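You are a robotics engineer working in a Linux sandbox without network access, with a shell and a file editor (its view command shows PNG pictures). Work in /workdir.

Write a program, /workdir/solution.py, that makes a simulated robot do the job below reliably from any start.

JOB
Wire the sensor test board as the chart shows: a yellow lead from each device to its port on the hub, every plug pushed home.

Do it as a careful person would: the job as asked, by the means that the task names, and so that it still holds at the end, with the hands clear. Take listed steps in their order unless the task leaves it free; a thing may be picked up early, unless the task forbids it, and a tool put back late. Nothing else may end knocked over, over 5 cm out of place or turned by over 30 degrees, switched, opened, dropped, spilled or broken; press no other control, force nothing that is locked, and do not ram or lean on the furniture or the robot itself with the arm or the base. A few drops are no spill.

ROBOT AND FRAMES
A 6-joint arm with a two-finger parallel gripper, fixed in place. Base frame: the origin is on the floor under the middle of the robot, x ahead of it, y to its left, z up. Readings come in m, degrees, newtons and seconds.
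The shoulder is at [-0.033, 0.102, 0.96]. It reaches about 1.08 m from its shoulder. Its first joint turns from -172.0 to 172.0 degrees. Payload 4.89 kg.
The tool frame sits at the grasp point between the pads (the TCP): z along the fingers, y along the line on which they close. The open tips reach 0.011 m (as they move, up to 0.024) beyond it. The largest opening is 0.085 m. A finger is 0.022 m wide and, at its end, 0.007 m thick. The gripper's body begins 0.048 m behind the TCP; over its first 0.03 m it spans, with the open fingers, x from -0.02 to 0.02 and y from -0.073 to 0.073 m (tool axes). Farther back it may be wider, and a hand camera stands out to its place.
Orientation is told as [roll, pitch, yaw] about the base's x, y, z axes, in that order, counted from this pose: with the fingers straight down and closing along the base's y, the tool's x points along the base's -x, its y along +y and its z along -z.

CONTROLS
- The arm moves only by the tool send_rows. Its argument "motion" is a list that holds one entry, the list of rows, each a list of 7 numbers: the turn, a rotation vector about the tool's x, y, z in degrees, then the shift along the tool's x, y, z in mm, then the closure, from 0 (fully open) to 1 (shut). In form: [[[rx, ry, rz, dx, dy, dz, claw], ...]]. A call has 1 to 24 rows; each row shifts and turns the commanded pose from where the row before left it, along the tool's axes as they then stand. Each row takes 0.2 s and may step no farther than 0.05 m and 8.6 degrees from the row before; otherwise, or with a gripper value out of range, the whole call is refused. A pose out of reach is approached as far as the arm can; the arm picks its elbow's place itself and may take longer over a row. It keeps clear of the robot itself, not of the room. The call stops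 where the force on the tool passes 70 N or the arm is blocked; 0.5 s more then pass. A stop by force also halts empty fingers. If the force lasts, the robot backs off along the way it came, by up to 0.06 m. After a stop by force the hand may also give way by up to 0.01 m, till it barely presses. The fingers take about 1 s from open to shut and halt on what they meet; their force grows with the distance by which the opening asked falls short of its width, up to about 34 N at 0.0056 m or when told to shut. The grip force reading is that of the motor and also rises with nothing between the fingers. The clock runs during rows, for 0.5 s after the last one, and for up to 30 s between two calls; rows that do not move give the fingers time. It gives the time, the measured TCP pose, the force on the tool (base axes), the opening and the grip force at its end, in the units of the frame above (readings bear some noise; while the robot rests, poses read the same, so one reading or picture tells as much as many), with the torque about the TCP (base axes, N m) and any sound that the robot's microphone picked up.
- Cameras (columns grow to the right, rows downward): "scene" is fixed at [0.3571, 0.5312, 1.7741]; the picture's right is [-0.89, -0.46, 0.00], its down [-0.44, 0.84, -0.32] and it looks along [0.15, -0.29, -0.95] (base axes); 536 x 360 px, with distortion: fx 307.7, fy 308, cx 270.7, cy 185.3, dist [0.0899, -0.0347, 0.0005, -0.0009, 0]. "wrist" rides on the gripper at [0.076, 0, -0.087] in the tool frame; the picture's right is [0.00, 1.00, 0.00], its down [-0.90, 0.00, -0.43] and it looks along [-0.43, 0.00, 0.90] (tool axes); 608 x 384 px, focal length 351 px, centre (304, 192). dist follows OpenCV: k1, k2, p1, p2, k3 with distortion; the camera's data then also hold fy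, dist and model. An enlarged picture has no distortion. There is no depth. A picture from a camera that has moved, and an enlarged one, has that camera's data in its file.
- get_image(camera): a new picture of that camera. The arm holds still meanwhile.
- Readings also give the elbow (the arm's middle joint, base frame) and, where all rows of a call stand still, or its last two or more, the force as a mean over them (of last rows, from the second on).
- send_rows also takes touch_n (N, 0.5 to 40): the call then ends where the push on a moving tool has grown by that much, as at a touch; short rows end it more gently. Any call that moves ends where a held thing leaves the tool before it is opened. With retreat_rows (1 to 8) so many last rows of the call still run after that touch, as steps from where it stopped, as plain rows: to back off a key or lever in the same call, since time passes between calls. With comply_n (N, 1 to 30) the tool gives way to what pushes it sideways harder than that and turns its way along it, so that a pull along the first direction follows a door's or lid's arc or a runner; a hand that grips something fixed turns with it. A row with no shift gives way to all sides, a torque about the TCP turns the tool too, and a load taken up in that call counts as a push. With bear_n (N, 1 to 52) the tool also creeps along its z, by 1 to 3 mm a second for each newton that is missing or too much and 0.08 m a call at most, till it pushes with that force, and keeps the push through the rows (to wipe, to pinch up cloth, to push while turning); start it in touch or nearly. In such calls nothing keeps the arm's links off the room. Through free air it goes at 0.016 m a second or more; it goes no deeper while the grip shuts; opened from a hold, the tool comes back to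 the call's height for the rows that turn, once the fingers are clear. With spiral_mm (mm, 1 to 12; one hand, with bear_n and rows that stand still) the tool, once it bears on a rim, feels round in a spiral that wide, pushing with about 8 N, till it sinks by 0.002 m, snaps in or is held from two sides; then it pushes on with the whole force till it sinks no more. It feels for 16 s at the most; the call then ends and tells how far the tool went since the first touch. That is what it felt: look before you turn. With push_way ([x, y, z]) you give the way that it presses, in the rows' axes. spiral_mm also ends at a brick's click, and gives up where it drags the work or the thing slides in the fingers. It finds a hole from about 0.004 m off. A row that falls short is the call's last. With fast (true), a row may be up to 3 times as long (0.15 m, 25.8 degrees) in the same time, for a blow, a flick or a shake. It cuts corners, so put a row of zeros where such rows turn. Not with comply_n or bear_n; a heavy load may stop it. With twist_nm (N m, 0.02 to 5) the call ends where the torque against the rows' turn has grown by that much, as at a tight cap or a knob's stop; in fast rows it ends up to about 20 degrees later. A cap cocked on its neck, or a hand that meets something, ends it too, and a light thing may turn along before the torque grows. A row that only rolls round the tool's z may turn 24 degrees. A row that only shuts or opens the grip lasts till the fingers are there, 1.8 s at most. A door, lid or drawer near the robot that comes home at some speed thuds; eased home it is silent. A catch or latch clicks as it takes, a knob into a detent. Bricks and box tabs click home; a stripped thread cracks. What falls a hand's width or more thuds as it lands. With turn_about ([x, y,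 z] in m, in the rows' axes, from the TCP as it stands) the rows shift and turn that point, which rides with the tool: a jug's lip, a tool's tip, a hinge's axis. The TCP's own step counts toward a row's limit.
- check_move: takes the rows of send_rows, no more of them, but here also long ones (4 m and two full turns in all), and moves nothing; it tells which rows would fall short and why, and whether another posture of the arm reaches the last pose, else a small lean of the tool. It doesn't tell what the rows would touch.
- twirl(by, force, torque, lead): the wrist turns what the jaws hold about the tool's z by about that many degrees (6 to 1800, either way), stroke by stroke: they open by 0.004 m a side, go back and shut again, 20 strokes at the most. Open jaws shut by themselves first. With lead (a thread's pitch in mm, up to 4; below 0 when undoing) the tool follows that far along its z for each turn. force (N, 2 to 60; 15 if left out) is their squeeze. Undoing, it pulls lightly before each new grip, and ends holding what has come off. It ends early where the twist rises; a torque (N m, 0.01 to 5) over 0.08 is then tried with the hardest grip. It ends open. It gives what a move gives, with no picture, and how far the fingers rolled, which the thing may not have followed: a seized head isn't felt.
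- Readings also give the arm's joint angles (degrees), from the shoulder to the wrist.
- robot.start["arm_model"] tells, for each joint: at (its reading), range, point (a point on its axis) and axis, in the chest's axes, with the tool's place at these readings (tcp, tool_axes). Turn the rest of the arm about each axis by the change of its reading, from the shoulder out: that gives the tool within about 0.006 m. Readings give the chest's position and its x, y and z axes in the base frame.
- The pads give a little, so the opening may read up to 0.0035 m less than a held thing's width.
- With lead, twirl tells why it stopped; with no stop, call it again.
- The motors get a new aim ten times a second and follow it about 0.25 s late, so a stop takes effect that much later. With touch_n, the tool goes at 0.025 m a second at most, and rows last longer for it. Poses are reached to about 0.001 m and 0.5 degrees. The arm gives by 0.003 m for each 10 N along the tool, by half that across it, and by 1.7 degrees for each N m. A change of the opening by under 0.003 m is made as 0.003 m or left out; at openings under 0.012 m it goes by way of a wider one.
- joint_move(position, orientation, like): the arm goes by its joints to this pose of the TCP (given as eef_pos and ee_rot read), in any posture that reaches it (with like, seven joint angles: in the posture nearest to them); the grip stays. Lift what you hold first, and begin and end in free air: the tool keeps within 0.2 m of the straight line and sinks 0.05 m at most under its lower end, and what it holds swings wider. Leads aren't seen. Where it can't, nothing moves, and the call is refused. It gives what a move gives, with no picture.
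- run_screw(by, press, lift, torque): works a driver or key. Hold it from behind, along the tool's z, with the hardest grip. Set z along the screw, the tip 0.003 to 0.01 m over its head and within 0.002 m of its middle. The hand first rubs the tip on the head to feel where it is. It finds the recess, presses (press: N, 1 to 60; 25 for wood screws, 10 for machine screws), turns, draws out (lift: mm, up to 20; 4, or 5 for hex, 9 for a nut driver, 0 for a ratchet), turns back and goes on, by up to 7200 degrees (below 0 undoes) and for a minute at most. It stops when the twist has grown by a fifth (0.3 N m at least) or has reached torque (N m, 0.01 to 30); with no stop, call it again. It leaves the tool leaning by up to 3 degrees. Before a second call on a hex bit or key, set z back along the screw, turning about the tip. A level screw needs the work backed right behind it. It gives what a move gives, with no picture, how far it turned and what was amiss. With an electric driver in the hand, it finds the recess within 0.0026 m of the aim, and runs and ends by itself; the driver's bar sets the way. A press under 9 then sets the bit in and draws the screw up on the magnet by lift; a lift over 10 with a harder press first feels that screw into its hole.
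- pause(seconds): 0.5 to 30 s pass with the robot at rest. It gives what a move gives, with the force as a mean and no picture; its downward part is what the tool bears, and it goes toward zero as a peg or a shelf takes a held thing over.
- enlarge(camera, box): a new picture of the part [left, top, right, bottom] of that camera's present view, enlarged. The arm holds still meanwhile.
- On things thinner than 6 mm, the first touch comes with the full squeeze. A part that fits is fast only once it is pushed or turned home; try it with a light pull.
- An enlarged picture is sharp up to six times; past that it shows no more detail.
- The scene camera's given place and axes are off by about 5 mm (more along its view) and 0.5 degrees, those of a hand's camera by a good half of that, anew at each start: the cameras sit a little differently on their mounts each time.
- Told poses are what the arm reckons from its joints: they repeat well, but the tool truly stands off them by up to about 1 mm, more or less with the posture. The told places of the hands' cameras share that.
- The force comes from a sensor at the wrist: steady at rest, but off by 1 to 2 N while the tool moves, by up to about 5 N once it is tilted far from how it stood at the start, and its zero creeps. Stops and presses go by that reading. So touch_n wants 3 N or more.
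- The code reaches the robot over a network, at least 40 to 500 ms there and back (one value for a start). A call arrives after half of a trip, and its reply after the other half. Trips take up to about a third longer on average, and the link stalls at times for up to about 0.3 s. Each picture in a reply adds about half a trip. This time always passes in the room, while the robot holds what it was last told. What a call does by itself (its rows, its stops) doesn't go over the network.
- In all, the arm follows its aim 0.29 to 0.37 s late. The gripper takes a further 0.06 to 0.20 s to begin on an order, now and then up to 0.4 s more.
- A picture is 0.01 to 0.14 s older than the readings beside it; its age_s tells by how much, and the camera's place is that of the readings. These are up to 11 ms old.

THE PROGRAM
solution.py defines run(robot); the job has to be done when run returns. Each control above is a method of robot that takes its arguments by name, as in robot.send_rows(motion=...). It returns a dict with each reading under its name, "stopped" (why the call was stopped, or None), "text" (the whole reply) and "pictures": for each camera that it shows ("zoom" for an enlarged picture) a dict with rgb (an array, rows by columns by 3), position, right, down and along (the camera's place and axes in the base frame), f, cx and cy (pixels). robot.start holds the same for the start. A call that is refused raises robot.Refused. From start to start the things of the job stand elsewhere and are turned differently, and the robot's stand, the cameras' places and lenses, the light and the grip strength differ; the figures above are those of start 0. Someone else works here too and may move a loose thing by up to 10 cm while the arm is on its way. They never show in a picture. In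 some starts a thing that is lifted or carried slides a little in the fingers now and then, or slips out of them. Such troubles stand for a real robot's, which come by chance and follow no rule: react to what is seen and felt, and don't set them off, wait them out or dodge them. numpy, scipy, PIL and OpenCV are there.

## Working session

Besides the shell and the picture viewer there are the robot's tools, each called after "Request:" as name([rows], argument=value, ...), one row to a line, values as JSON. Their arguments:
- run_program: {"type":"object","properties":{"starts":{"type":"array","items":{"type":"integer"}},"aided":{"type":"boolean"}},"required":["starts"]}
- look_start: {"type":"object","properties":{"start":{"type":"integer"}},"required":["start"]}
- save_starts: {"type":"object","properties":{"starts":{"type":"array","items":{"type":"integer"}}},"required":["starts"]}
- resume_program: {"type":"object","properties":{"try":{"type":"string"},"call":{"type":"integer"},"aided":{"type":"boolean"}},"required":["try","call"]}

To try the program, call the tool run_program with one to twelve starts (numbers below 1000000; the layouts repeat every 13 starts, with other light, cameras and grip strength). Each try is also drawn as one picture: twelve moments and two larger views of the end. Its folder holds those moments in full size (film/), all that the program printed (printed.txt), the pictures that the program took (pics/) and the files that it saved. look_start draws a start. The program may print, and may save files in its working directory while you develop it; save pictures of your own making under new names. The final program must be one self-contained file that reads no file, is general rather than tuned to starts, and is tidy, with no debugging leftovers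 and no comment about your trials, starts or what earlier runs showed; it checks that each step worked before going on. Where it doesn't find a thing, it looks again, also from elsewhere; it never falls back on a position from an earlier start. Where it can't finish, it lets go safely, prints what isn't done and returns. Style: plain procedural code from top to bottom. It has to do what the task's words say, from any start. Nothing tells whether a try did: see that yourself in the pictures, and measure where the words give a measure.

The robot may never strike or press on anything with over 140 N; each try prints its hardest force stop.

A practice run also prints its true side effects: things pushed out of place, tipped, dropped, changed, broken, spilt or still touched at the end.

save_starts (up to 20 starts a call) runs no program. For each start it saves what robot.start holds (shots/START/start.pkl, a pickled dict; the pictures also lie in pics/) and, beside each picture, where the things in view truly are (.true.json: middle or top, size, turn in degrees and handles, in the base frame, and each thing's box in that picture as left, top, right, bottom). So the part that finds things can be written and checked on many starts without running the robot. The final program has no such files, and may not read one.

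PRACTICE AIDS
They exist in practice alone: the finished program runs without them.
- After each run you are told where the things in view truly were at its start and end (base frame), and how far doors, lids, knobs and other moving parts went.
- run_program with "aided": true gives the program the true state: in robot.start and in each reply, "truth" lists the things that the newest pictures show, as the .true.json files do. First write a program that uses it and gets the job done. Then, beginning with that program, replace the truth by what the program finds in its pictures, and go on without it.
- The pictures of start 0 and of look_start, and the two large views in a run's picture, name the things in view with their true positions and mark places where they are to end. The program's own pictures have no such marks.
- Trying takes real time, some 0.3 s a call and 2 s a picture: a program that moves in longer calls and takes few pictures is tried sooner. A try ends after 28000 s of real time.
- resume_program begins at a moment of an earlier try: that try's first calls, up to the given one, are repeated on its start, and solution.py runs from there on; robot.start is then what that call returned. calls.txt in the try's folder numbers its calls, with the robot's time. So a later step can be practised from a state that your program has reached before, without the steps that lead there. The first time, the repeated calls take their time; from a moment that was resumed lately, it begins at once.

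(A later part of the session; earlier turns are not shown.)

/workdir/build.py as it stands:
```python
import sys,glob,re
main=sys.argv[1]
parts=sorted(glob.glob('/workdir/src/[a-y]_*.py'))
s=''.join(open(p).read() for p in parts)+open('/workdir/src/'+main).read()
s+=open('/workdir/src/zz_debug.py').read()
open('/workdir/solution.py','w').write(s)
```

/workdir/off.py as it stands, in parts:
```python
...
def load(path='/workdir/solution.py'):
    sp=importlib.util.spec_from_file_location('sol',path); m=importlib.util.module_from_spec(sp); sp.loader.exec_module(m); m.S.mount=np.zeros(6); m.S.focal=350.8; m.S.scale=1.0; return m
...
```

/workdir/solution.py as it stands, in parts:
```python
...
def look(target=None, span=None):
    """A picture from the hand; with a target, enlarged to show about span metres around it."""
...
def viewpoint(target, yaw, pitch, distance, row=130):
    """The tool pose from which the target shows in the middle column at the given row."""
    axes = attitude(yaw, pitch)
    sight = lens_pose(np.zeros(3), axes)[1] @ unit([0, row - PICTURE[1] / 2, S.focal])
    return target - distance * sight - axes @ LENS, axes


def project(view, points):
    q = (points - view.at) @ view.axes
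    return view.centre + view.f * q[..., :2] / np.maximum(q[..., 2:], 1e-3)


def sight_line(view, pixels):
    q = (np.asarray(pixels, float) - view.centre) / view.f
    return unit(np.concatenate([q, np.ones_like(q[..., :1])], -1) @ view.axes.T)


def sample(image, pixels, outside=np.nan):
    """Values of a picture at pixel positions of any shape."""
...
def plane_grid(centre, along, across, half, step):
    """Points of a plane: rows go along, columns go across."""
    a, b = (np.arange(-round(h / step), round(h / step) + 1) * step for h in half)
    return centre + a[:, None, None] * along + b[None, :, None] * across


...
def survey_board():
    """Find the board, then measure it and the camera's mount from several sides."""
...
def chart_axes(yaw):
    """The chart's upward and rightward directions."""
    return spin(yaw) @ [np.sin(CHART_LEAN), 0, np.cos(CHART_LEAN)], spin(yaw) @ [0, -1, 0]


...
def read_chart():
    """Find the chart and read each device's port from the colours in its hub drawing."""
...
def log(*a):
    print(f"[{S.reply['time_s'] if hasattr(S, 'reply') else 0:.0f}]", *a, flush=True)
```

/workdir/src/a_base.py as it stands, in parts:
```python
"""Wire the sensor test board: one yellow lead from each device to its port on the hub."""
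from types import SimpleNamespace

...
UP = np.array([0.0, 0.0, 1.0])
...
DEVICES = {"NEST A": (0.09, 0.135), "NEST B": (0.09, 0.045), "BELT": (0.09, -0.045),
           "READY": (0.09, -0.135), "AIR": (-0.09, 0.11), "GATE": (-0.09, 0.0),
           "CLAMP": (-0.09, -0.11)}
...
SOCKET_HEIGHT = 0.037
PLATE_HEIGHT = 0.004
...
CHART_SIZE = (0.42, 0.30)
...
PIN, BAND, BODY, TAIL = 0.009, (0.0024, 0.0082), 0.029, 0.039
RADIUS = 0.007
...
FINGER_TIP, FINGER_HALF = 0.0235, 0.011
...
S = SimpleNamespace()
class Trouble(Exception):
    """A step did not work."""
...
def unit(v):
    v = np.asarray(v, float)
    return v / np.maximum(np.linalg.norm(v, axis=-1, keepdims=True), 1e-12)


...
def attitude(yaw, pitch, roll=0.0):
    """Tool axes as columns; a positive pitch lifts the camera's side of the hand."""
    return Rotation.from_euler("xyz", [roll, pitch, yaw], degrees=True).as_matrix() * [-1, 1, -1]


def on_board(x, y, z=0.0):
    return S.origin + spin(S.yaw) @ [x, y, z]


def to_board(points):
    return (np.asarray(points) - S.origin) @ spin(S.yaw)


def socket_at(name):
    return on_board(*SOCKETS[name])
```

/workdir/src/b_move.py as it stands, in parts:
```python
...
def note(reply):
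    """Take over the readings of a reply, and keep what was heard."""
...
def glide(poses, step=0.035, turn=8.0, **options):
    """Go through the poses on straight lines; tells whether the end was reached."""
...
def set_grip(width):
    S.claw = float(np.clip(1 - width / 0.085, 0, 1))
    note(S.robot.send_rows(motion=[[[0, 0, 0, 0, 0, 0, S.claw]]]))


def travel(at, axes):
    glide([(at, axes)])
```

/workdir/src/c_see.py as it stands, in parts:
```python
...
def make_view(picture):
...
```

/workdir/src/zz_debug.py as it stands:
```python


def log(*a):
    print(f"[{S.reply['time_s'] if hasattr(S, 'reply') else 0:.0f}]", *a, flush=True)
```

View /workdir/v/m.png

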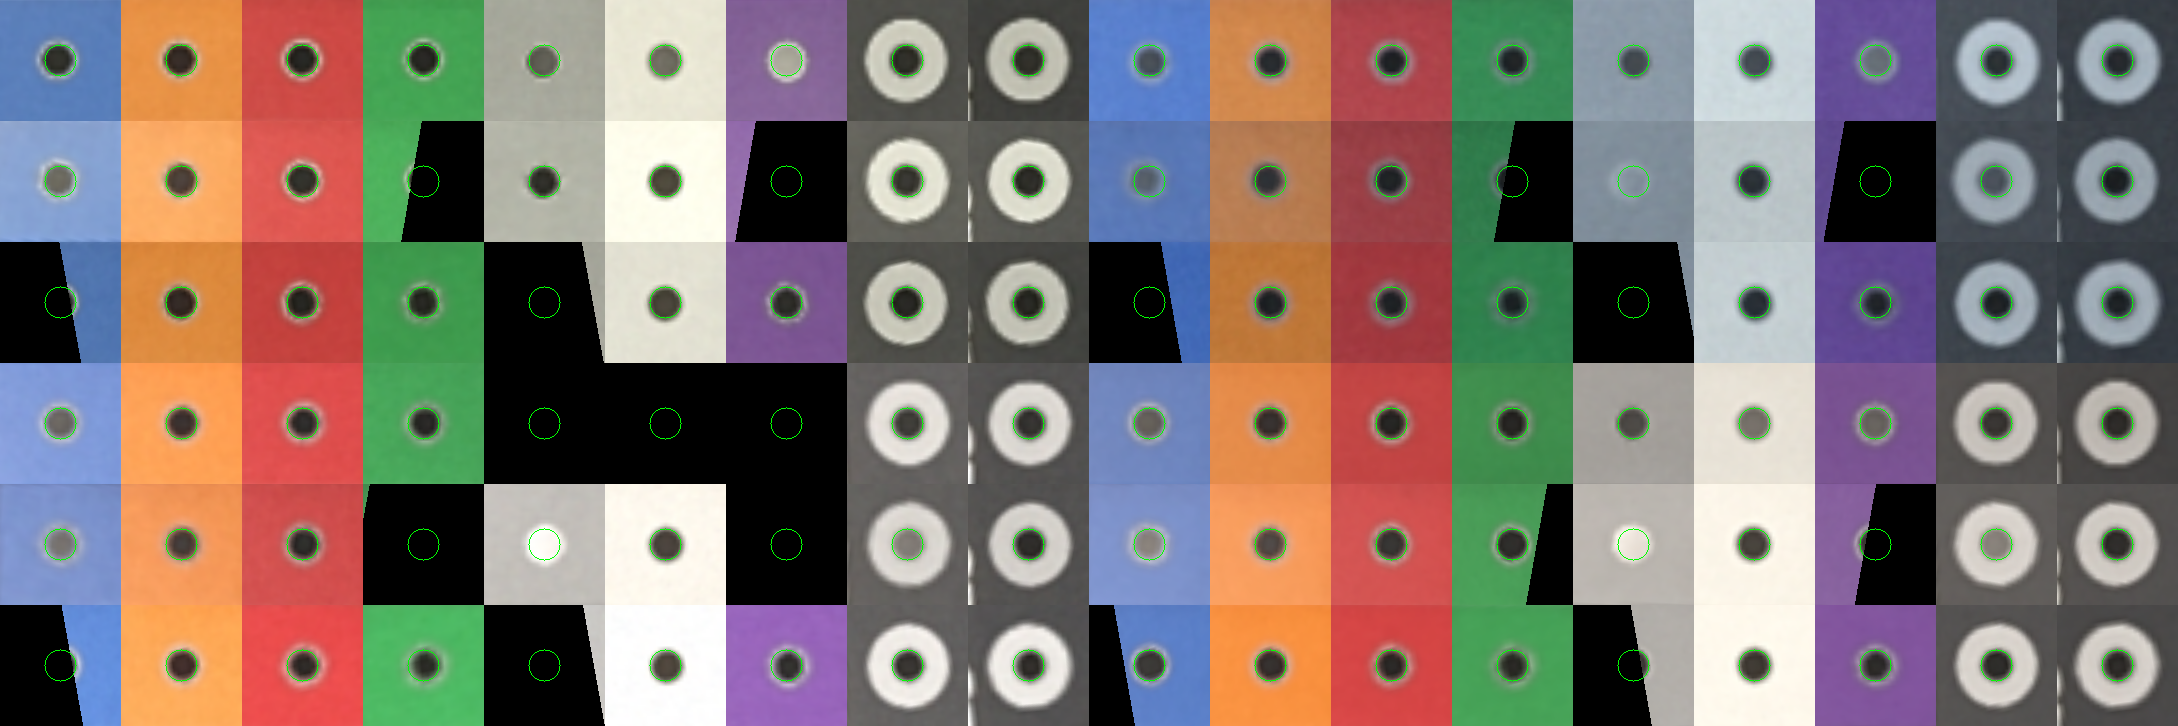

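```bash
cd /workdir; python3 - <<'E'
import pickle,numpy as np,cv2
ims=[]
for s in range(12):
    r=pickle.load(open(f'runs/008_start{s}/o0.pkl','rb')); p=list(r['pictures'].values())[0]; ims.append(cv2.resize(p['rgb'],(500,316),interpolation=cv2.INTER_AREA))
cv2.imwrite('v/m.png',np.vstack([np.hstack(ims[i:i+4]) for i in (0,4,8)])[...,::-1])
d=pickle.load(open('shots/0/start.pkl','rb')); print(d['arm_model'])
for s in range(13):
    d=pickle.load(open(f'shots/{s}/start.pkl','rb')); print(s,d['chest position'],d['eef_pos'],d['ee_rot'],d['joint angles'],d['elbow'])
E
```

```text
{'at': [42.48, -0.94, 0.0, 102.74, 101.78, 89.97, 42.41], 'range': [[-170.0, 170.0], [-95.0, 112.0], [0.0, 0.0], [2.0, 164.0], [-66.0, 273.0], [-170.0, 170.0], [-175.0, 175.0]], 'point': [[0.06, 0.0, 0.0], [-0.0332, 0.1018, 0.0], [-0.0332, 0.1018, 0.0], [0.0501, 0.0005, 0.4249], [0.3332, 0.2596, 0.3447], [0.2474, 0.3533, 0.3447], [0.3211, 0.4208, 0.2447]], 'axis': [[0.0, 0.0, 1.0], [-0.6753, 0.7376, 0.0], [0.0, 0.0, 0.0], [-0.6753, 0.7376, 0.0], [0.6753, -0.7376, 0.0], [-0.7376, -0.6753, 0.0005], [-0.0006, 0.0, -1.0]], 'slides': [False, False, False, False, False, False, False], 'tcp': [0.321, 0.4208, 0.1027], 'tool_axes': [[-1.0, -0.0011, 0.0006], [-0.0011, 1.0, 0.0], [-0.0006, 0.0, -1.0]]}
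0 [0.0, 0.0001, 0.9599] [0.321, 0.4208, 1.0627] [0.0, 0.0, 0.1] [42.5, -0.9, 0.0, 102.7, 101.8, 90.0, 42.4] [0.0499, 0.0001, 1.3849]
1 [-0.0, 0.0, 0.9601] [0.3519, 0.4599, 1.0961] [0.0, 0.0, 0.0] [43.4, 5.2, 0.0, 91.4, 96.6, 90.0, 43.3] [0.0829, 0.0318, 1.383]
2 [-0.0001, 0.0001, 0.96] [0.5593, 0.0236, 1.05] [-0.1, 0.0, 0.0] [-12.8, 0.1, 0.0, 103.7, 103.8, 90.1, -12.8] [0.0621, 0.0071, 1.385]
3 [-0.0001, -0.0, 0.96] [0.3219, 0.4031, 1.0556] [0.0, 0.0, 0.1] [40.8, -2.8, 0.0, 105.6, 102.8, 90.0, 40.7] [0.0398, -0.0079, 1.384]
4 [-0.0001, 0.0, 0.96] [0.3855, 0.4557, 1.0617] [0.0, 0.0, 0.0] [40.6, 8.0, 0.0, 93.3, 101.3, 90.0, 40.6] [0.1011, 0.0439, 1.381]
5 [-0.0001, -0.0001, 0.9599] [0.4659, -0.0933, 1.0222] [0.0, -0.1, 0.2] [-31.8, -11.1, 0.0, 117.9, 106.9, 90.0, -31.9] [-0.0059, 0.0488, 1.3768]
6 [-0.0, -0.0, 0.9599] [0.5598, 0.0282, 1.0772] [-0.1, 0.0, 0.0] [-12.3, -0.6, 0.0, 100.2, 99.7, 90.0, -12.2] [0.057, 0.0079, 1.3848]
7 [-0.0, 0.0, 0.9599] [0.2934, 0.5238, 0.9989] [0.0, 0.0, 0.0] [52.5, 12.1, 0.0, 98.0, 110.1, 90.0, 52.5] [0.109, 0.0752, 1.3748]
8 [0.0001, 0.0, 0.9602] [0.4842, 0.3189, 1.0036] [0.0, 0.0, 0.0] [22.3, 6.2, 0.0, 104.2, 110.4, 89.9, 22.2] [0.1002, 0.024, 1.382]
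9 [0.0003, 0.0, 0.9599] [0.5541, -0.112, 1.0216] [0.0, 0.0, 0.0] [-28.1, 2.1, 0.0, 105.9, 108.0, 90.0, -28.2] [0.077, -0.0011, 1.385]
10 [0.0001, -0.0001, 0.96] [0.2385, 0.5648, 1.0932] [0.0, 0.0, 0.0] [59.4, 11.8, 0.0, 84.1, 96.0, 90.0, 59.4] [0.0983, 0.0791, 1.3759]
11 [0.0, -0.0, 0.9598] [0.5673, 0.1309, 1.0809] [0.0, 0.0, 0.0] [-0.4, 2.7, 0.0, 96.4, 99.0, 90.0, -0.4] [0.08, 0.0068, 1.385]
12 [0.0001, 0.0002, 0.9601] [0.5572, 0.0552, 1.0999] [0.0, 0.0, 0.0] [-9.2, -1.0, 0.0, 97.3, 96.3, 90.0, -9.1] [0.0541, 0.008, 1.3852]
```

View /workdir/v/m.png

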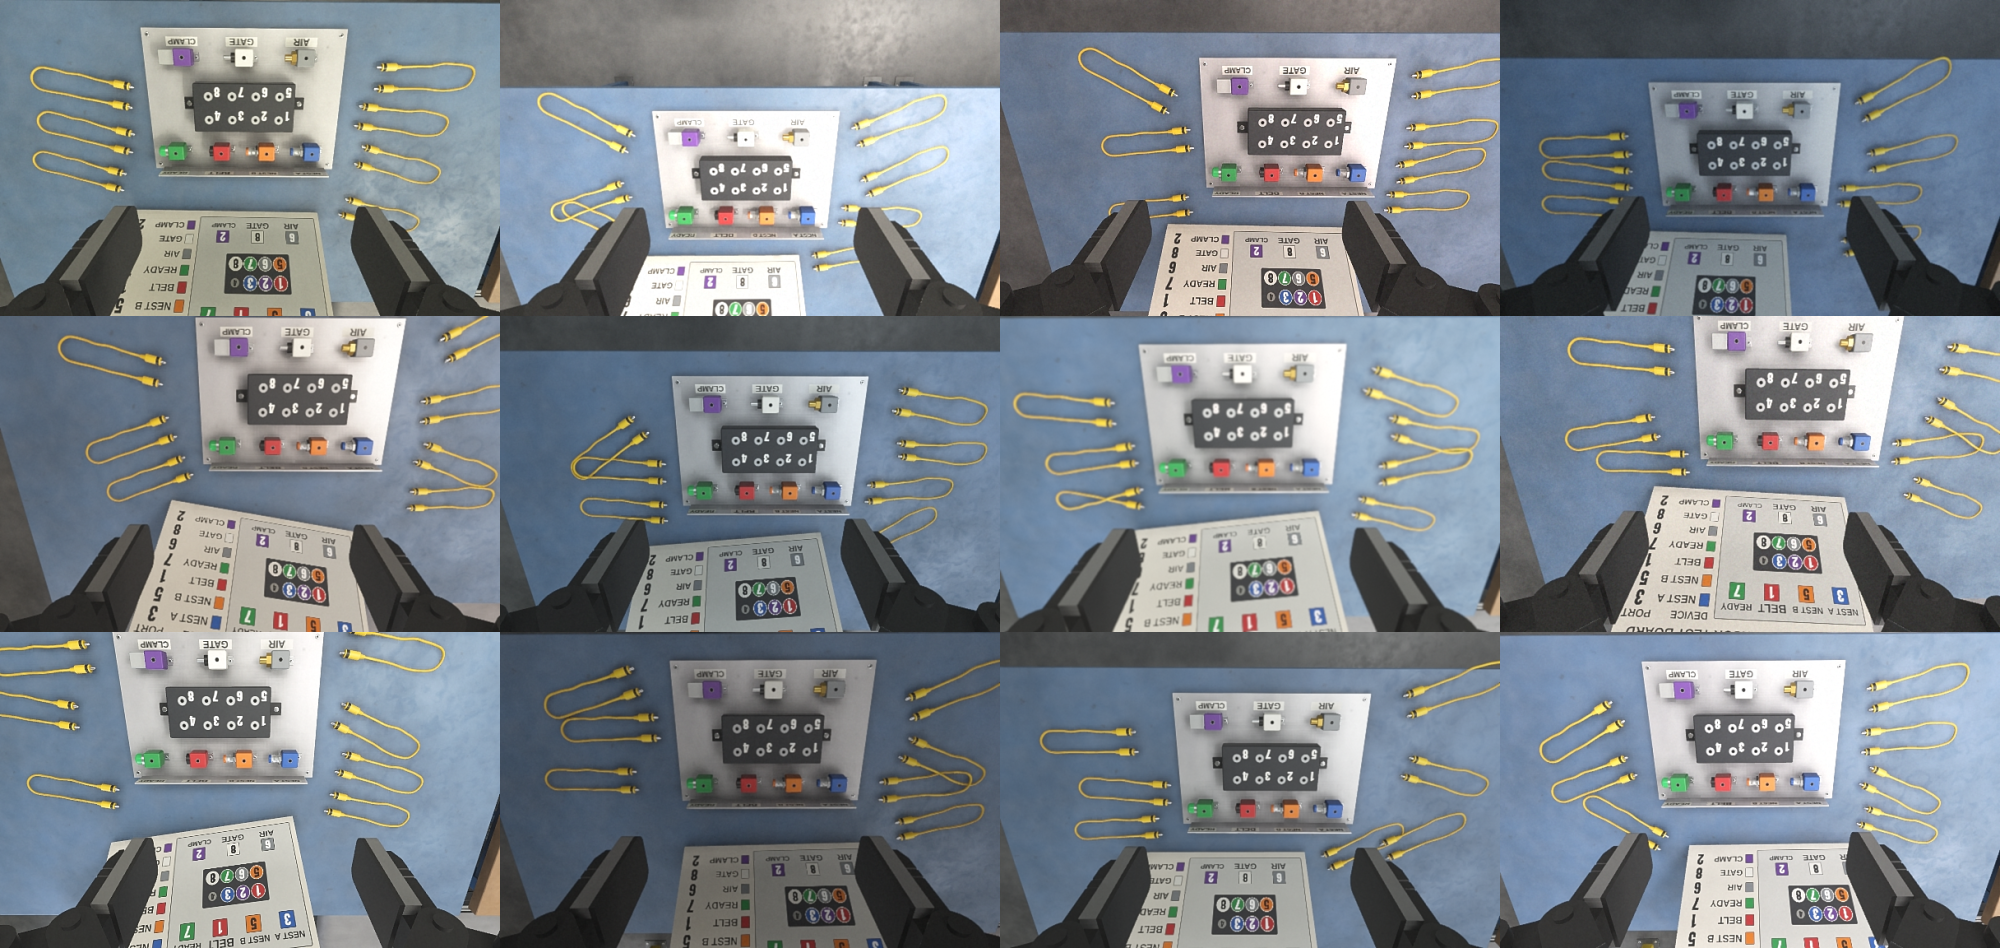

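```bash
cd /workdir; python3 - <<'E'
p='src/b_move.py';s=open(p).read()
s=s[:s.index('def travel(')]
open(p,'w').write(s)
E
cat > src/b_plan.py <<'E'
# ---------------------------------------------------------------- keeping clear

def dot(a, b):
    return np.sum(a * b, axis=-1)


def arm_at(at, axes):
    """For tool poses: balls along the wrist and forearm, the wrist's roll, and whether the arm gets there."""
    base = S.chest + [0.06, 0, 0]
    z = axes[..., 2]
    wrist = at - 0.242 * z - base
    radius = np.maximum(np.hypot(wrist[..., 0], wrist[..., 1]), 0.135)
    swing = np.arctan2(wrist[..., 1], wrist[..., 0]) - np.arcsin(0.134 / radius)
    ahead = np.stack([np.cos(swing), np.sin(swing), 0 * swing], -1)
    left = np.cross(UP, ahead)
    link = unit(np.cross(z, left))
    knuckle = wrist - 0.1 * link
    reach = np.hypot(dot(knuckle, ahead), knuckle[..., 2])
    bend = np.arccos(np.clip((reach ** 2 - 0.425 ** 2 - 0.392 ** 2) / (2 * 0.425 * 0.392), -1, 1))
    lean = np.arctan2(dot(knuckle, ahead), knuckle[..., 2]) - np.arctan2(0.392 * np.sin(bend), 0.425 + 0.392 * np.cos(bend))
    elbow = 0.425 * (np.sin(lean)[..., None] * ahead + np.cos(lean)[..., None] * UP)
    end = knuckle - 0.127 * left
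    roll = np.degrees(np.arctan2(dot(np.cross(axes[..., 0], link), z), -dot(link, axes[..., 0])))
    fits = (reach < 0.80) & (reach > 0.22) & (radius > 0.24) & (np.abs(dot(z, left)) < 0.95) & (np.abs(roll) < 168)
    balls = [wrist - 0.015 * z, (wrist + knuckle) / 2, knuckle - 0.015 * link, (knuckle + end) / 2, end - 0.015 * left]
    balls += [end + (elbow - end) * t for t in (0.15, 0.3, 0.45, 0.6)]
    return np.stack(balls, -2) + base, roll, fits


def hand_balls(width):
    """The hand as balls (x, y, z, radius) in the tool frame; the finger tips come first."""
    half = width / 2
    balls = [(x, side * (half + y), FINGER_TIP - 0.002, 0.002)
             for x in (-0.009, 0, 0.009) for y in (0.002, 0.005) for side in (-1, 1)]
    balls += [(x, side * (half + y), z, r) for side in (-1, 1) for x in (-0.006, 0.006)
              for y, z, r in ((0.005, 0.011, 0.006), (0.007, 0.0, 0.008), (0.008, -0.012, 0.009))]
    balls += [(0, side * y, z, r) for side in (-1, 1)
              for y, z, r in ((half + 0.012, -0.025, 0.016), (0.038, -0.042, 0.02), (0.052, -0.06, 0.021), (0.02, -0.06, 0.024))]
    balls += [(0, 0, z, 0.045) for z in (-0.1, -0.135, -0.17, -0.205)]
    balls += [(-0.046, y, z, 0.016) for y in (-0.01, 0.01) for z in (-0.085, -0.11)]
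    return np.array(balls + [(0.079, 0, -0.094, 0.024), (0.052, 0, -0.105, 0.012)])


def box_distance(points, centre, half):
    over = np.abs(points - centre) - half
    return np.linalg.norm(np.maximum(over, 0), axis=-1) + np.minimum(over.max(-1), 0)


def rod_distance(points, one, other):
    along = np.clip(dot(points - one, other - one) / dot(other - one, other - one), 0, 1)
    return np.linalg.norm(points - one - along[..., None] * (other - one), axis=-1)


def room_at(points, plugs=()):
    """Distance of points from the table, the board, the chart and the plugs."""
    local = to_board(points)
    low = -SOCKET_HEIGHT
    gaps = [local[..., 2] - low, box_distance(local, (0, 0, low), (0.14, 0.19, PLATE_HEIGHT)),
            box_distance(local, (0, 0, low), (0.046, 0.097, -low)),
            box_distance(local, (0.135, 0, low), (0.003, 0.19, 0.052))]
    gaps += [box_distance(local, (x, y - 0.009, low), (0.016, 0.025, -low)) for x, y in DEVICES.values()]
    gaps += [rod_distance(points, socket_at(name), socket_at(name) + (TAIL - RADIUS) * UP) - RADIUS for name in S.seated]
    gaps += [rod_distance(points, p.face - RADIUS * p.way, p.face - (BODY - 0.003) * p.way) - RADIUS for p in plugs]
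    if S.chart:
        corner, yaw = S.chart
        up, right = chart_axes(yaw)
        frame = np.array([up, right, np.cross(up, right)]).T
        half = np.array([CHART_SIZE[1], CHART_SIZE[0], 0.2]) / 2
        gaps.append(box_distance((points - corner) @ frame, half, half) - 0.015)
    return np.min(gaps, axis=0)


def body_points(at, axes, width):
    """Middles and radii of all balls of the hand and the arm, and whether the arm gets there."""
    hand = hand_balls(width)
    arm, _, fits = arm_at(at, axes)
    points = np.concatenate([at[..., None, :] + hand[:, :3] @ np.swapaxes(axes, -1, -2), arm], -2)
    return points, np.concatenate([hand[:, 3], np.full(arm.shape[-2], 0.058)]), fits


def strain(at, axes, width, plugs=()):
    """How tight tool poses are: small in the open, infinite where something would be hit or out of reach."""
    points, radii, fits = body_points(at, axes, width)
    gaps = room_at(points, plugs) - radii
    cost = np.exp(-np.maximum(gaps[..., 24:].min(-1), 0) / 0.012)
    return np.where(fits & (gaps.min(-1) > 0), cost, np.inf)


def angles_of(axes, at):
    """Yaw, pitch and roll of a pose, the yaw counted the way that the wrist can go."""
    roll, pitch, yaw = Rotation.from_matrix(axes * [-1, 1, -1]).as_euler("xyz", degrees=True)
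    wrist = at - 0.242 * axes[:, 2] - S.chest
    middle = np.degrees(np.arctan2(wrist[1], wrist[0])) - 12 - arm_at(at, axes)[1]
    return np.array([middle + (yaw - middle + 180) % 360 - 180, pitch, roll])


def route(goal, headroom):
    """Poses from here to a goal: up, across with all parts at headroom over the table, and down."""
    (at, axes), (goal_at, goal_axes) = S.aim, goal
    first, last = angles_of(axes, at), angles_of(goal_axes, goal_at)
    count = int(max(np.abs(last - first).max() / 7.0, np.linalg.norm(goal_at - at) / 0.04)) + 2
    share = np.linspace(0, 1, count)[:, None]
    turns = np.array([attitude(*angles) for angles in first + share * (last - first)])
    places = at + share * (goal_at - at)
    width = 0.085 * (1 - S.claw)
    for _ in range(12):
        points, radii, fits = body_points(places, turns, width)
        lack = np.maximum(S.table + headroom - (points[..., 2] - radii).min(-1), 0)
        if S.origin is not None:
            tight = (room_at(points) - radii).min(-1) < 0.012
            lack = np.maximum(lack, 0.03 * ndimage.maximum_filter1d(tight, 3))
        if not lack.any():
            break
        places = places + lack[:, None] * UP
    log("route unfit", fits.astype(int)) if not fits.all() else None
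    return [*zip(places, turns), goal]


def travel(at, axes, headroom=0.15):
    """Go to a pose through free air."""
    if not glide(route((at, axes), headroom), step=0.045):
        raise Trouble("the arm was stopped on its way: " + str(S.reply["stopped"]))


E
cat > src/d_plug.py <<'E'
# ---------------------------------------------------------------- finding plugs

def yellow_of(view):
    """How yellow each pixel is, from 0 to 1."""
    red, green, blue = np.moveaxis(cv2.GaussianBlur(view.rgb, (0, 0), 0.7) * S.balance, -1, 0)
    strength = (np.minimum(red, 1.15 * green) - blue) / (np.maximum(red, green) + 20)
    hue = (green + 3) / (red + 3)
    return (np.clip((strength - 0.12) / 0.3, 0, 1) * np.clip((hue - 0.68) / 0.07, 0, 1)
            * np.clip((1.25 - hue) / 0.1, 0, 1)).astype(np.float32)


def draw_plug(eye, rays, face, way, soft):
    """What rays from an eye meet of a plug: shares of its yellow, of its black band and of the air beside it."""
    def edge(distance):
        return 1 / (1 + np.exp(np.clip(-2.5 * distance / soft, -30, 30)))

    def chord(radius):
        half = np.sqrt(np.maximum(radius ** 2 - miss ** 2, 0)) * slant / across
        return depth + half, depth - np.abs(half), depth + np.abs(half)

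    def solid(radius, start, stop):
        _, near, far = chord(radius)
        return edge(radius - miss) * edge((far - start) * across) * edge((stop - near) * across)

    off = eye - face
    slant = way @ rays.T
    across = np.sqrt(np.maximum(1 - slant ** 2, 1e-3))
    height = dot(off, way)[..., None]
    reach = (height * slant - off @ rays.T) / across ** 2
    miss = np.sqrt(np.maximum(dot(off, off)[..., None] - height ** 2 - (reach * across) ** 2, 1e-12))
    depth = -height - reach * slant
    entry = chord(RADIUS)[0]
    body = solid(RADIUS, 0, BODY)
    sleeve = solid(np.interp(depth, [BODY, TAIL], [0.0045, 0.0031]), BODY - 0.002, TAIL)
    band = edge(RADIUS - miss) * edge((entry - BAND[0]) * across) * edge((BAND[1] - entry) * across)
    pin = solid(0.0025, -PIN, 0) * (slant < 0)
    beside = solid(RADIUS + 0.005, 0.003, BODY - 0.003) * (1 - solid(RADIUS + 0.002, -0.01, TAIL + 0.01))
    return np.maximum(body - band, sleeve) * (1 - pin), band, beside


def patch_of(view, middle, step):
    """Rays round a point's image and the yellow that they see; None if the picture does not show the point."""
    sight = unit(middle - view.at)
    side = unit(np.cross(sight, view.axes[:, 1]))
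    grid = plane_grid(middle, side, np.cross(sight, side), (0.027, 0.027), step).reshape(-1, 3)
    grid = grid[np.linalg.norm(grid - middle, axis=1) < 0.027]
    seen = sample(view.yellow, project(view, grid))
    known = np.isfinite(seen)
    if known.mean() < 0.85 or sight @ view.axes[:, 2] < 0:
        return None
    return view.at, unit(grid[known] - view.at), seen[known]


def likeness(patches, face, way, soft):
    """How well plugs agree with the patches: about 1 for a true one."""
    scores = []
    for eye, rays, seen in patches:
        yellow, band, beside = draw_plug(eye, rays, face, way, soft)
        shares = [(part @ seen) / (part.sum(-1) + 1) for part in (yellow, band, beside)]
        scores.append(shares[0] - 0.6 * shares[1] - 0.5 * shares[2])
    return np.mean(scores, axis=0)


def direction(heading, dip):
    return np.stack([np.cos(dip) * np.cos(heading), np.cos(dip) * np.sin(heading), -np.sin(dip) + 0 * heading], -1)


def fit_plug(views, face, way):
    """Refine a plug's pose; with one view only it is taken to lie flat at the given height."""
    patches = [p for p in (patch_of(view, face - 0.017 * way, 0.0007) for view in views) if p]
    if not patches:
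        return None
    flat = len(patches) == 1
    side = unit(np.cross(UP, way) + 1e-9)
    moves = np.array([way, side] if flat else [way, side, np.cross(way, side)])

    def pose(x):
        new_way = unit(way + x[len(moves):] @ moves[1:] / 0.015)
        return face + x[:len(moves)] @ moves + 0.017 * (new_way - way), new_way

    def misses(x, soft):
        return np.concatenate([draw_plug(eye, rays, *pose(x), soft)[0] - seen for eye, rays, seen in patches] + [x * 50])

    x = np.zeros(2 * len(moves) - 1)
    for soft in (0.0015, 0.0006):
        x = least_squares(lambda mm: misses(mm / 1000, soft), x * 1000 + 0.01, diff_step=None, max_nfev=15, xtol=1e-3).x / 1000
    face, way = pose(x)
    return SimpleNamespace(face=face, way=way, middle=face - 0.017 * way, views=len(patches),
                           score=float(likeness(patches, face, way, 0.0006)))


def thick_spots(view):
    """Rays to the places of a picture where the yellow is thicker than a cord."""
    scale = view.f * max(-view.axes[2, 2], 0.5) / max(view.at[2] - S.table - 0.02, 0.08)
    thick = cv2.GaussianBlur(view.yellow, (0, 0), 0.004 * scale)
    peaks = (thick > 0.6) & (thick == cv2.dilate(thick, np.ones((int(0.012 * scale) | 1,) * 2, np.uint8)))
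    labels, count = ndimage.label(peaks)
    pixels = np.reshape(ndimage.center_of_mass(peaks, labels, range(1, count + 1)), (-1, 2))
    return sight_line(view, pixels[:, ::-1] + 0.5)


def find_plugs(views):
    """The plugs that the views show, best first. One view finds only those that lie flat."""
    for view in views:
        view.yellow = yellow_of(view)
    spots = [thick_spots(view) for view in views]
    middles = []
    if len(views) == 1:
        for ray in spots[0]:
            place = views[0].at + ray * (S.table + RADIUS - views[0].at[2]) / ray[2]
            on_plate = np.all(np.abs(to_board(place)[:2]) < (0.14, 0.19))
            middles.append(place + on_plate * PLATE_HEIGHT * ray / ray[2])
    for (one, rays), (other, other_rays) in combinations(zip(views, spots), 2):
        for a, b in product(rays, other_rays):
            (s, t), *_ = np.linalg.lstsq(np.array([a, -b]).T, other.at - one.at, rcond=None)
            p, q = one.at + s * a, other.at + t * b
            if np.linalg.norm(p - q) < 0.006 and -0.005 < p[2] - S.table < 0.16:
                middles.append((p + q) / 2)
    dips = [0] if len(views) == 1 else np.radians([-50, -25, 0, 25, 50, 70, 89])
    ways = np.concatenate([direction(np.linspace(0, 2 * np.pi, int(24 * np.cos(dip)) + 1, endpoint=False), dip) for dip in dips])
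    plugs = []
    for middle in middles:
        patches = [p for p in (patch_of(view, middle, 0.0016) for view in views) if p]
        if len(patches) < min(len(views), 2) or any(np.linalg.norm(p.middle - middle) < 0.006 for p in plugs):
            continue
        tried = np.tile(ways, (3, 1))
        faces = middle + tried * np.repeat([0.016, 0.019, 0.022], len(ways))[:, None]
        scores = likeness(patches, faces, tried, 0.0012)
        plug = fit_plug(views, faces[scores.argmax()], tried[scores.argmax()]) if scores.max() > 0.35 else None
        if plug and plug.score > 0.55:
            plugs.append(plug)
    plugs.sort(key=lambda p: -p.score)
    return [p for k, p in enumerate(plugs) if all(np.linalg.norm(p.middle - q.middle) > 0.011 for q in plugs[:k])]


E
sed -i 's/^from types import SimpleNamespace/from itertools import combinations, product\nfrom types import SimpleNamespace/' src/a_base.py
cat > src/z_test2.py <<'E'
def begin(robot):
    S.robot, S.heard, S.claw, S.mount = robot, "", 0.0, np.zeros(6)
    note(robot.start)
    S.aim = (S.at, S.axes)
    S.chest = np.array(robot.start["chest position"])
    S.focal = 350.8
    S.origin, S.chart, S.seated, S.table, S.balance = None, None, [], S.chest[2] - 0.22, np.ones(3)

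def run(robot):
    import pickle
    begin(robot)
    survey_board()
    log(np.round(S.origin, 4), np.degrees(S.yaw), np.round(S.mount[:3]*1000, 1), np.round(np.degrees(S.mount[3:]), 2))
    log(read_chart(), S.chart)
    pickle.dump({k:v for k,v in vars(S).items() if k!='robot'},open('S.pkl','wb'))
    set_grip(0.03)
    for side in (1,-1):
        t=on_board(0.02,side*0.29,-0.03)
        travel(*viewpoint(t,side*90,10,0.45,120)); look(t,0.6)
        for p in (35,-5):
            t=on_board(0.0,side*0.25,-0.03)
            travel(*viewpoint(t,side*90,p,0.27,150)); look(t,0.2)
E
python3 build.py z_test2.py; cat > off.py <<'E'
import json,pickle,numpy as np,importlib.util,cv2
from PIL import Image
def load(path='/workdir/solution.py'):
    sp=importlib.util.spec_from_file_location('sol',path); m=importlib.util.module_from_spec(sp); sp.loader.exec_module(m)
    vars(m.S).update(mount=np.zeros(6),focal=350.8,seated=[],chart=None,balance=np.ones(3),chest=np.array([0,0,.96]),claw=0.65); return m
def pic(f):
    d=json.load(open(f[:-4]+'.json')); d['rgb']=np.array(Image.open(f).convert('RGB')); return d
def overlay(m,v,plugs,yellow=False):
    im=v.rgb.astype(np.uint8).copy()
    if yellow: im=np.repeat((m.yellow_of(v)*255).astype(np.uint8)[...,None],3,2)
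    uv=np.indices(im.shape[:2])[::-1].reshape(2,-1).T+0.5; rays=m.sight_line(v,uv)
    for p in plugs:
        c=m.project(v,p.middle); near=np.linalg.norm(uv-c,axis=1)<v.f*0.035/np.linalg.norm(p.middle-v.at)
        if not near.any(): continue
        P=np.zeros(len(uv)); P[near]=m.draw_plug(v.at,rays[near],p.face,p.way,0.0002)[0]
        cs,_=cv2.findContours((P.reshape(im.shape[:2])>0.5).astype(np.uint8),cv2.RETR_LIST,cv2.CHAIN_APPROX_NONE)
        cv2.drawContours(im,cs,-1,(255,0,0),1); cv2.putText(im,'%.2f'%p.score,(int(c[0])+8,int(c[1])-8),0,0.4,(255,0,255),1)
    return im
E
python3 - <<'E'
import off,pickle,numpy as np
m=off.load()
for s in (0,2,5,10):
    d=pickle.load(open(f'/workdir/shots/{s}/start.pkl','rb')); r,p,y=d['ee_rot']
    b,roll,f=m.arm_at(np.array(d['eef_pos']),m.attitude(y,p,r)); print(roll,d['joint angles'][-1],f,np.round(b[4]+(b[8]-b[4])/0.6,3),d['elbow'], m.angles_of(m.attitude(y,p,r),np.array(d['eef_pos'])))
E
```

```text
42.39005529453697 42.4 True [0.048 0.003 1.385] [0.0499, 0.0001, 1.3849] [0.1 0.  0. ]
-12.794716947263101 -12.8 True [0.063 0.01  1.385] [0.0621, 0.0071, 1.385] [ 0.   0.  -0.1]
-31.945762917861526 -31.9 True [-0.004  0.051  1.377] [-0.0059, 0.0488, 1.3768] [ 0.2 -0.1  0. ]
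59.3865090455038 59.4 True [0.096 0.08  1.376] [0.0983, 0.0791, 1.3759] [0. 0. 0.]
```

Request:
run_program(starts=[0,1,6,10], aided=true)

```text
start 0: the program ran to its end; ended at 59 s after 32 calls; force stops 0; side effects: none; picture: runs/011_start0/film.png
truly, at the start (base frame, m): yellow lead middle [0.498, 0.583, 0.743]; yellow plug middle [0.48, 0.483, 0.747], turned 8.0 degrees; yellow plug middle [0.52, 0.483, 0.747], turned 172.0 degrees; yellow lead middle [0.587, 0.556, 0.743]; yellow plug middle [0.556, 0.459, 0.747], turned 0.0 degrees; yellow plug middle [0.596, 0.454, 0.747], turned 165.0 degrees; yellow lead middle [0.689, 0.566, 0.743]; yellow plug middle [0.644, 0.475, 0.747], turned -9.0 degrees; yellow plug middle [0.682, 0.465, 0.747], turned 156.0 degrees; yellow lead middle [0.813, 0.547, 0.743]; yellow plug middle [0.767, 0.456, 0.747], turned -9.0 degrees; yellow plug middle [0.805, 0.446, 0.747], turned 155.0 degrees; yellow lead middle [0.517, -0.128, 0.743]; yellow plug middle [0.517, -0.026, 0.747], turned -3.0 degrees; yellow plug middle [0.556, -0.033, 0.747], turned 155.0 degrees; yellow lead middle [0.604, -0.138, 0.743]
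truly, at the end (base frame, m): yellow lead middle [0.498, 0.583, 0.743]; yellow plug middle [0.48, 0.483, 0.747], turned 8.0 degrees; yellow plug middle [0.52, 0.483, 0.747], turned 172.0 degrees; yellow lead middle [0.587, 0.556, 0.743]; yellow plug middle [0.556, 0.459, 0.747], turned 0.0 degrees; yellow plug middle [0.596, 0.454, 0.747], turned 165.0 degrees; yellow lead middle [0.689, 0.566, 0.743]; yellow plug middle [0.644, 0.475, 0.747], turned -9.0 degrees; yellow plug middle [0.682, 0.465, 0.747], turned 156.0 degrees; yellow lead middle [0.813, 0.547, 0.743]; yellow plug middle [0.767, 0.456, 0.747], turned -9.0 degrees; yellow plug middle [0.805, 0.446, 0.747], turned 155.0 degrees; yellow lead middle [0.517, -0.128, 0.743]; yellow plug middle [0.517, -0.026, 0.747], turned -3.0 degrees; yellow plug middle [0.556, -0.033, 0.747], turned 155.0 degrees; yellow lead middle [0.604, -0.138, 0.743]
[26] [0.5538 0.2098 0.7782] -0.01398525564228916 [1.3 0.4 5.8] [ 0.05 -0.03 -0.19]
[31] chart 0.8 [0.863 0.239 0.863] 0 [0.12 0.08 0.08 0.12 0.07 0.1  0.1  0.01]
[31] {'BELT': 1, 'CLAMP': 2, 'NEST A': 3, 'NEST B': 5, 'AIR': 6, 'READY': 7, 'GATE': 8} (array([0.79352091, 0.37778288, 0.74424807]), np.float64(-0.00024408875769106015))

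start 1: the program crashed; ended at 47 s after 31 calls; force stops 0; side effects: none; picture: runs/011_start1/film.png
truly, at the start (base frame, m): yellow lead middle [0.573, 0.546, 0.743]; yellow plug middle [0.592, 0.446, 0.747], turned 29.0 degrees; yellow plug middle [0.629, 0.461, 0.747], turned -167.0 degrees; yellow lead middle [0.684, 0.577, 0.743]; yellow plug middle [0.709, 0.479, 0.747], turned 32.0 degrees; yellow plug middle [0.745, 0.496, 0.747], turned -163.0 degrees; yellow lead middle [0.915, 0.49, 0.743]; yellow plug middle [0.914, 0.388, 0.747], turned 17.0 degrees; yellow plug middle [0.953, 0.396, 0.747], turned -178.0 degrees; yellow lead middle [0.812, 0.545, 0.743]; yellow plug middle [0.786, 0.447, 0.747], turned 3.0 degrees; yellow plug middle [0.826, 0.444, 0.747], turned 167.0 degrees; yellow lead middle [0.575, -0.136, 0.743]; yellow plug middle [0.606, -0.039, 0.747], turned -20.0 degrees; yellow plug middle [0.641, -0.058, 0.747], turned 138.0 degrees; yellow lead middle [0.78, -0.168, 0.745]
truly, at the end (base frame, m): yellow lead middle [0.573, 0.546, 0.743]; yellow plug middle [0.592, 0.446, 0.747], turned 29.0 degrees; yellow plug middle [0.629, 0.461, 0.747], turned -167.0 degrees; yellow lead middle [0.684, 0.577, 0.743]; yellow plug middle [0.709, 0.479, 0.747], turned 32.0 degrees; yellow plug middle [0.745, 0.496, 0.747], turned -163.0 degrees; yellow lead middle [0.915, 0.49, 0.743]; yellow plug middle [0.914, 0.388, 0.747], turned 17.0 degrees; yellow plug middle [0.953, 0.396, 0.747], turned -178.0 degrees; yellow lead middle [0.812, 0.545, 0.743]; yellow plug middle [0.786, 0.447, 0.747], turned 3.0 degrees; yellow plug middle [0.826, 0.444, 0.747], turned 167.0 degrees; yellow lead middle [0.575, -0.136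, 0.743]; yellow plug middle [0.606, -0.039, 0.747], turned -20.0 degrees; yellow plug middle [0.641, -0.058, 0.747], turned 138.0 degrees; yellow lead middle [0.78, -0.168, 0.745]
[23] [0.7045 0.2089 0.7784] 0.08248667678635899 [-0.6 -0.1  2.6] [ 0.13 -0.08  0.03]
[27] chart 0.82 [0.993 0.2   0.857] 0 [0.12 0.08 0.09 0.14 0.09 0.03 0.07 0.01]
[27] {'BELT': 1, 'CLAMP': 2, 'NEST A': 3, 'NEST B': 5, 'AIR': 6, 'READY': 7, 'GATE': 8} (array([0.91751013, 0.33919347, 0.74439887]), np.float64(0.0014396640989503395))
[30] route unfit [1 1 1 1 1 1 1 1 1 0 0 0 0 0]
[33] route unfit [0 0 0 0 0 0 0]
[34] route unfit [0 0 1 1 1 1 1]
[47] stopped stopped in row 3: the held thing left the tool; the commanded pose is  [0.3, 0.5, 0.2]
Traceback (most recent call last):
  File "solution.py", line 641, in run
    travel(*viewpoint(t,side*90,p,0.27,150)); look(t,0.2)
    ~~~~~~^^^^^^^^^^^^^^^^^^^^^^^^^^^^^^^^^^
  File "solution.py", line 239, in travel
    raise Trouble("the arm was stopped on its way: " + str(S.reply["stopped"]))
<run_path>.Trouble: the arm was stopped on its way: stopped in row 3: the held thing left the tool; the commanded pose is now the measured one

start 6: the program ran to its end; ended at 51 s after 32 calls; force stops 0; side effects: none; picture: runs/011_start6/film.png
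truly, at the start (base frame, m): yellow lead middle [0.512, 0.56, 0.743]; yellow plug middle [0.464, 0.47, 0.747], turned -9.0 degrees; yellow plug middle [0.502, 0.459, 0.747], turned 151.0 degrees; yellow lead middle [0.59, 0.62, 0.744]; yellow plug middle [0.553, 0.517, 0.747], turned 162.0 degrees; yellow plug middle [0.59, 0.527, 0.747], turned -179.0 degrees; yellow lead middle [0.643, 0.613, 0.744]; yellow plug middle [0.646, 0.513, 0.747], turned 14.0 degrees; yellow plug middle [0.683, 0.518, 0.747], turned 15.0 degrees; yellow lead middle [0.773, 0.571, 0.743]; yellow plug middle [0.729, 0.48, 0.747], turned -8.0 degrees; yellow plug middle [0.767, 0.47, 0.747], turned 157.0 degrees; yellow lead middle [0.527, -0.163, 0.743]; yellow plug middle [0.516, -0.061, 0.747], turned 3.0 degrees; yellow plug middle [0.556, -0.065, 0.747], turned 161.0 degrees; yellow lead middle [0.637, -0.132, 0.743]
truly, at the end (base frame, m): yellow lead middle [0.512, 0.56, 0.743]; yellow plug middle [0.464, 0.47, 0.747], turned -9.0 degrees; yellow plug middle [0.502, 0.459, 0.747], turned 151.0 degrees; yellow lead middle [0.59, 0.62, 0.744]; yellow plug middle [0.553, 0.517, 0.747], turned 162.0 degrees; yellow plug middle [0.59, 0.527, 0.747], turned -179.0 degrees; yellow lead middle [0.643, 0.613, 0.744]; yellow plug middle [0.646, 0.513, 0.747], turned 14.0 degrees; yellow plug middle [0.683, 0.518, 0.747], turned 15.0 degrees; yellow lead middle [0.773, 0.571, 0.743]; yellow plug middle [0.729, 0.48, 0.747], turned -8.0 degrees; yellow plug middle [0.767, 0.47, 0.747], turned 157.0 degrees; yellow lead middle [0.527, -0.163, 0.743]; yellow plug middle [0.516, -0.061, 0.747], turned 3.0 degrees; yellow plug middle [0.556, -0.065, 0.747], turned 161.0 degrees; yellow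 lead middle [0.637, -0.132, 0.743]
[23] [0.556  0.209  0.7784] -0.06169054233420828 [ 1.9 -1.5  5.5] [0.07 0.07 0.29]
[27] chart 0.82 [0.844 0.246 0.858] 6 [0.11 0.07 0.07 0.12 0.1  0.01 0.06 0.01]
[27] {'BELT': 1, 'CLAMP': 2, 'NEST A': 3, 'NEST B': 5, 'AIR': 6, 'READY': 7, 'GATE': 8} (array([0.75563943, 0.37674943, 0.74440882]), np.float64(0.1036430520385869))

start 10: the program ran to its end; ended at 54 s after 32 calls; force stops 0; side effects: none; picture: runs/011_start10/film.png
truly, at the start (base frame, m): yellow lead middle [0.447, 0.63, 0.743]; yellow plug middle [0.462, 0.53, 0.747], turned 28.0 degrees; yellow plug middle [0.499, 0.543, 0.747], turned -168.0 degrees; yellow lead middle [0.639, 0.656, 0.743]; yellow plug middle [0.594, 0.564, 0.747], turned -8.0 degrees; yellow plug middle [0.632, 0.554, 0.747], turned 156.0 degrees; yellow lead middle [0.783, 0.503, 0.743]; yellow plug middle [0.811, 0.405, 0.747], turned 38.0 degrees; yellow plug middle [0.847, 0.424, 0.747], turned -166.0 degrees; yellow lead middle [0.756, 0.635, 0.743]; yellow plug middle [0.781, 0.536, 0.747], turned 32.0 degrees; yellow plug middle [0.819, 0.555, 0.747], turned -164.0 degrees; yellow lead middle [0.559, -0.129, 0.743]; yellow plug middle [0.538, -0.029, 0.747], turned 9.0 degrees; yellow plug middle [0.578, -0.029, 0.747], turned 167.0 degrees; yellow lead middle [0.661, -0.072, 0.743]
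truly, at the end (base frame, m): yellow lead middle [0.447, 0.63, 0.743]; yellow plug middle [0.462, 0.53, 0.747], turned 28.0 degrees; yellow plug middle [0.499, 0.543, 0.747], turned -168.0 degrees; yellow lead middle [0.639, 0.656, 0.743]; yellow plug middle [0.594, 0.564, 0.747], turned -8.0 degrees; yellow plug middle [0.632, 0.554, 0.747], turned 156.0 degrees; yellow lead middle [0.783, 0.503, 0.743]; yellow plug middle [0.811, 0.405, 0.747], turned 38.0 degrees; yellow plug middle [0.847, 0.424, 0.747], turned -166.0 degrees; yellow lead middle [0.756, 0.635, 0.743]; yellow plug middle [0.781, 0.536, 0.747], turned 32.0 degrees; yellow plug middle [0.819, 0.555, 0.747], turned -164.0 degrees; yellow lead middle [0.559, -0.129, 0.743]; yellow plug middle [0.538, -0.029, 0.747], turned 9.0 degrees; yellow plug middle [0.578, -0.029, 0.747], turned 167.0 degrees; yellow lead middle [0.661, -0.072, 0.743]
[25] [0.6048 0.2588 0.7783] -0.06673898292972341 [-0.9 -3.8  0.5] [ 0.2   0.15 -0.35]
[29] chart 0.81 [0.885 0.207 0.858] 0 [0.11 0.07 0.07 0.12 0.09 0.02 0.07 0.03]
[29] {'BELT': 1, 'CLAMP': 2, 'NEST A': 3, 'NEST B': 5, 'AIR': 6, 'READY': 7, 'GATE': 8} (array([0.81157744, 0.34764629, 0.74428498]), np.float64(-0.0011648149915559648))
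[32] route unfit [1 1 1 1 1 1 1 1 1 1 1 1 0 0]
[36] route unfit [0 0 0 0 0 0 0]
[38] route unfit [0 0 1 1 1 1 1]
```

```bash
cd /workdir; tail -12 runs/011_start1/calls.txt | cut -c1-260; cat > t.py <<'E'
import pickle,numpy as np,cv2,off,glob,time
m=off.load();S=m.S
rows=[]
for st in (0,6,10,1):
    d=pickle.load(open(f'runs/011_start{st}/S.pkl','rb')); vars(S).update(d)
    fs=sorted(glob.glob(f'runs/011_start{st}/pics/*zoom.png'))[10:]
    vs=[m.make_view(off.pic(f)) for f in fs]
    t=time.time();p1=m.find_plugs(vs[:1]);t1=time.time()-t;p2=m.find_plugs(vs[1:3]);t2=time.time()-t-t1
    print(st,len(fs),t1,t2)
    for ps in(p1,p2):
        for p in sorted(ps,key=lambda p:p.face[0]): print('  ',np.round(p.face-0.015*p.way,4),np.round(np.degrees([np.arctan2(p.way[1],p.way[0]),np.arcsin(-p.way[2])]),1),round(p.score,2))
        print()
    rows.append(np.hstack([off.overlay(m,vs[0],p1),off.overlay(m,vs[1],p2),off.overlay(m,vs[2],p2,True)]))
cv2.imwrite('v/m.png',np.vstack(rows)[...,::-1])
E
python3 t.py
```

```text
20 32.6 s send_rows
21 32.7 s enlarge
22 34.0 s send_rows
23 34.1 s enlarge
24 36.6 s send_rows
25 36.6 s enlarge
26 40.2 s send_rows
27 43.7 s send_rows
28 43.8 s enlarge
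29 46.1 s send_rows
30 46.2 s enlarge
31 47.3 s send_rows
0 6 0.6492552757263184 1.323634386062622
   [0.4795 0.4831 0.7482] [-88.9   0. ] 0.65
   [0.5191 0.4836 0.7482] [-89.2   0. ] 0.65
   [0.5553 0.4594 0.7482] [-96.4  -0. ] 0.68
   [0.5948 0.4549 0.7482] [-96.5  -0. ] 0.66
   [0.6423 0.4758 0.7482] [-105.4    0. ] 0.65
   [0.6806 0.4653 0.7482] [-105.4    0. ] 0.64
   [0.765  0.4568 0.7482] [-105.5    0. ] 0.64
   [0.8031 0.446  0.7482] [-105.8    0. ] 0.64

   [0.4794 0.4831 0.7472] [-90.    3.4] 0.81
   [0.5192 0.4839 0.7473] [-89.6   3.4] 0.8
   [0.5555 0.4593 0.7472] [-96.4   4.4] 0.81
   [0.595  0.4549 0.7472] [-95.8   4.4] 0.81

6 6 0.7226715087890625 0.30805230140686035
   [0.4657 0.4702 0.7484] [-107.3    0. ] 0.64
   [0.5036 0.4585 0.7484] [-107.4    0. ] 0.67
   [0.5545 0.5171 0.7484] [-103.    0.] 0.63
   [0.592  0.5264 0.7484] [-107.2    0. ] 0.62
   [0.6464 0.5124 0.7484] [-78.   0.] 0.65
   [0.6835 0.5175 0.7484] [-76.2   0. ] 0.64
   [0.7297 0.4793 0.7484] [-104.3    0. ] 0.63
   [0.768  0.4694 0.7484] [-104.5    0. ] 0.63

   [0.5033 0.459  0.7475] [-108.3    4.5] 0.81

10 6 0.6903507709503174 0.03651762008666992
   [0.4615 0.5297 0.7483] [-70.3  -0. ] 0.69
   [0.4988 0.5432 0.7483] [-70.5  -0. ] 0.68
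   [0.5938 0.5641 0.7483] [-104.9    0. ] 0.68
   [0.6322 0.554  0.7483] [-105.    0.] 0.68
   [0.7818 0.5369 0.7483] [-58.4   0. ] 0.57
   [0.8173 0.5542 0.7483] [-63.8   0. ] 0.68
   [0.845  0.4236 0.7483] [-62.2   0. ] 0.71


1 5 0.6843433380126953 0.6220681667327881
   [0.592  0.4449 0.7484] [-67.9  -0. ] 0.62
   [0.6288 0.4598 0.7484] [-67.9  -0. ] 0.6
   [0.7082 0.478  0.7484] [-64.  -0.] 0.61
   [0.7438 0.4953 0.7484] [-64.1  -0. ] 0.59
   [0.7857 0.4461 0.7484] [-93.2   0. ] 0.65
   [0.8253 0.4438 0.7484] [-93.  -0.] 0.63
   [0.9134 0.3882 0.7484] [-78.6   0. ] 0.67
   [0.9522 0.3956 0.7484] [-78.9  -0. ] 0.65

   [0.7083 0.4782 0.7473] [-63.5   1.6] 0.75
   [0.7858 0.4461 0.7477] [-92.8   1.5] 0.78
```

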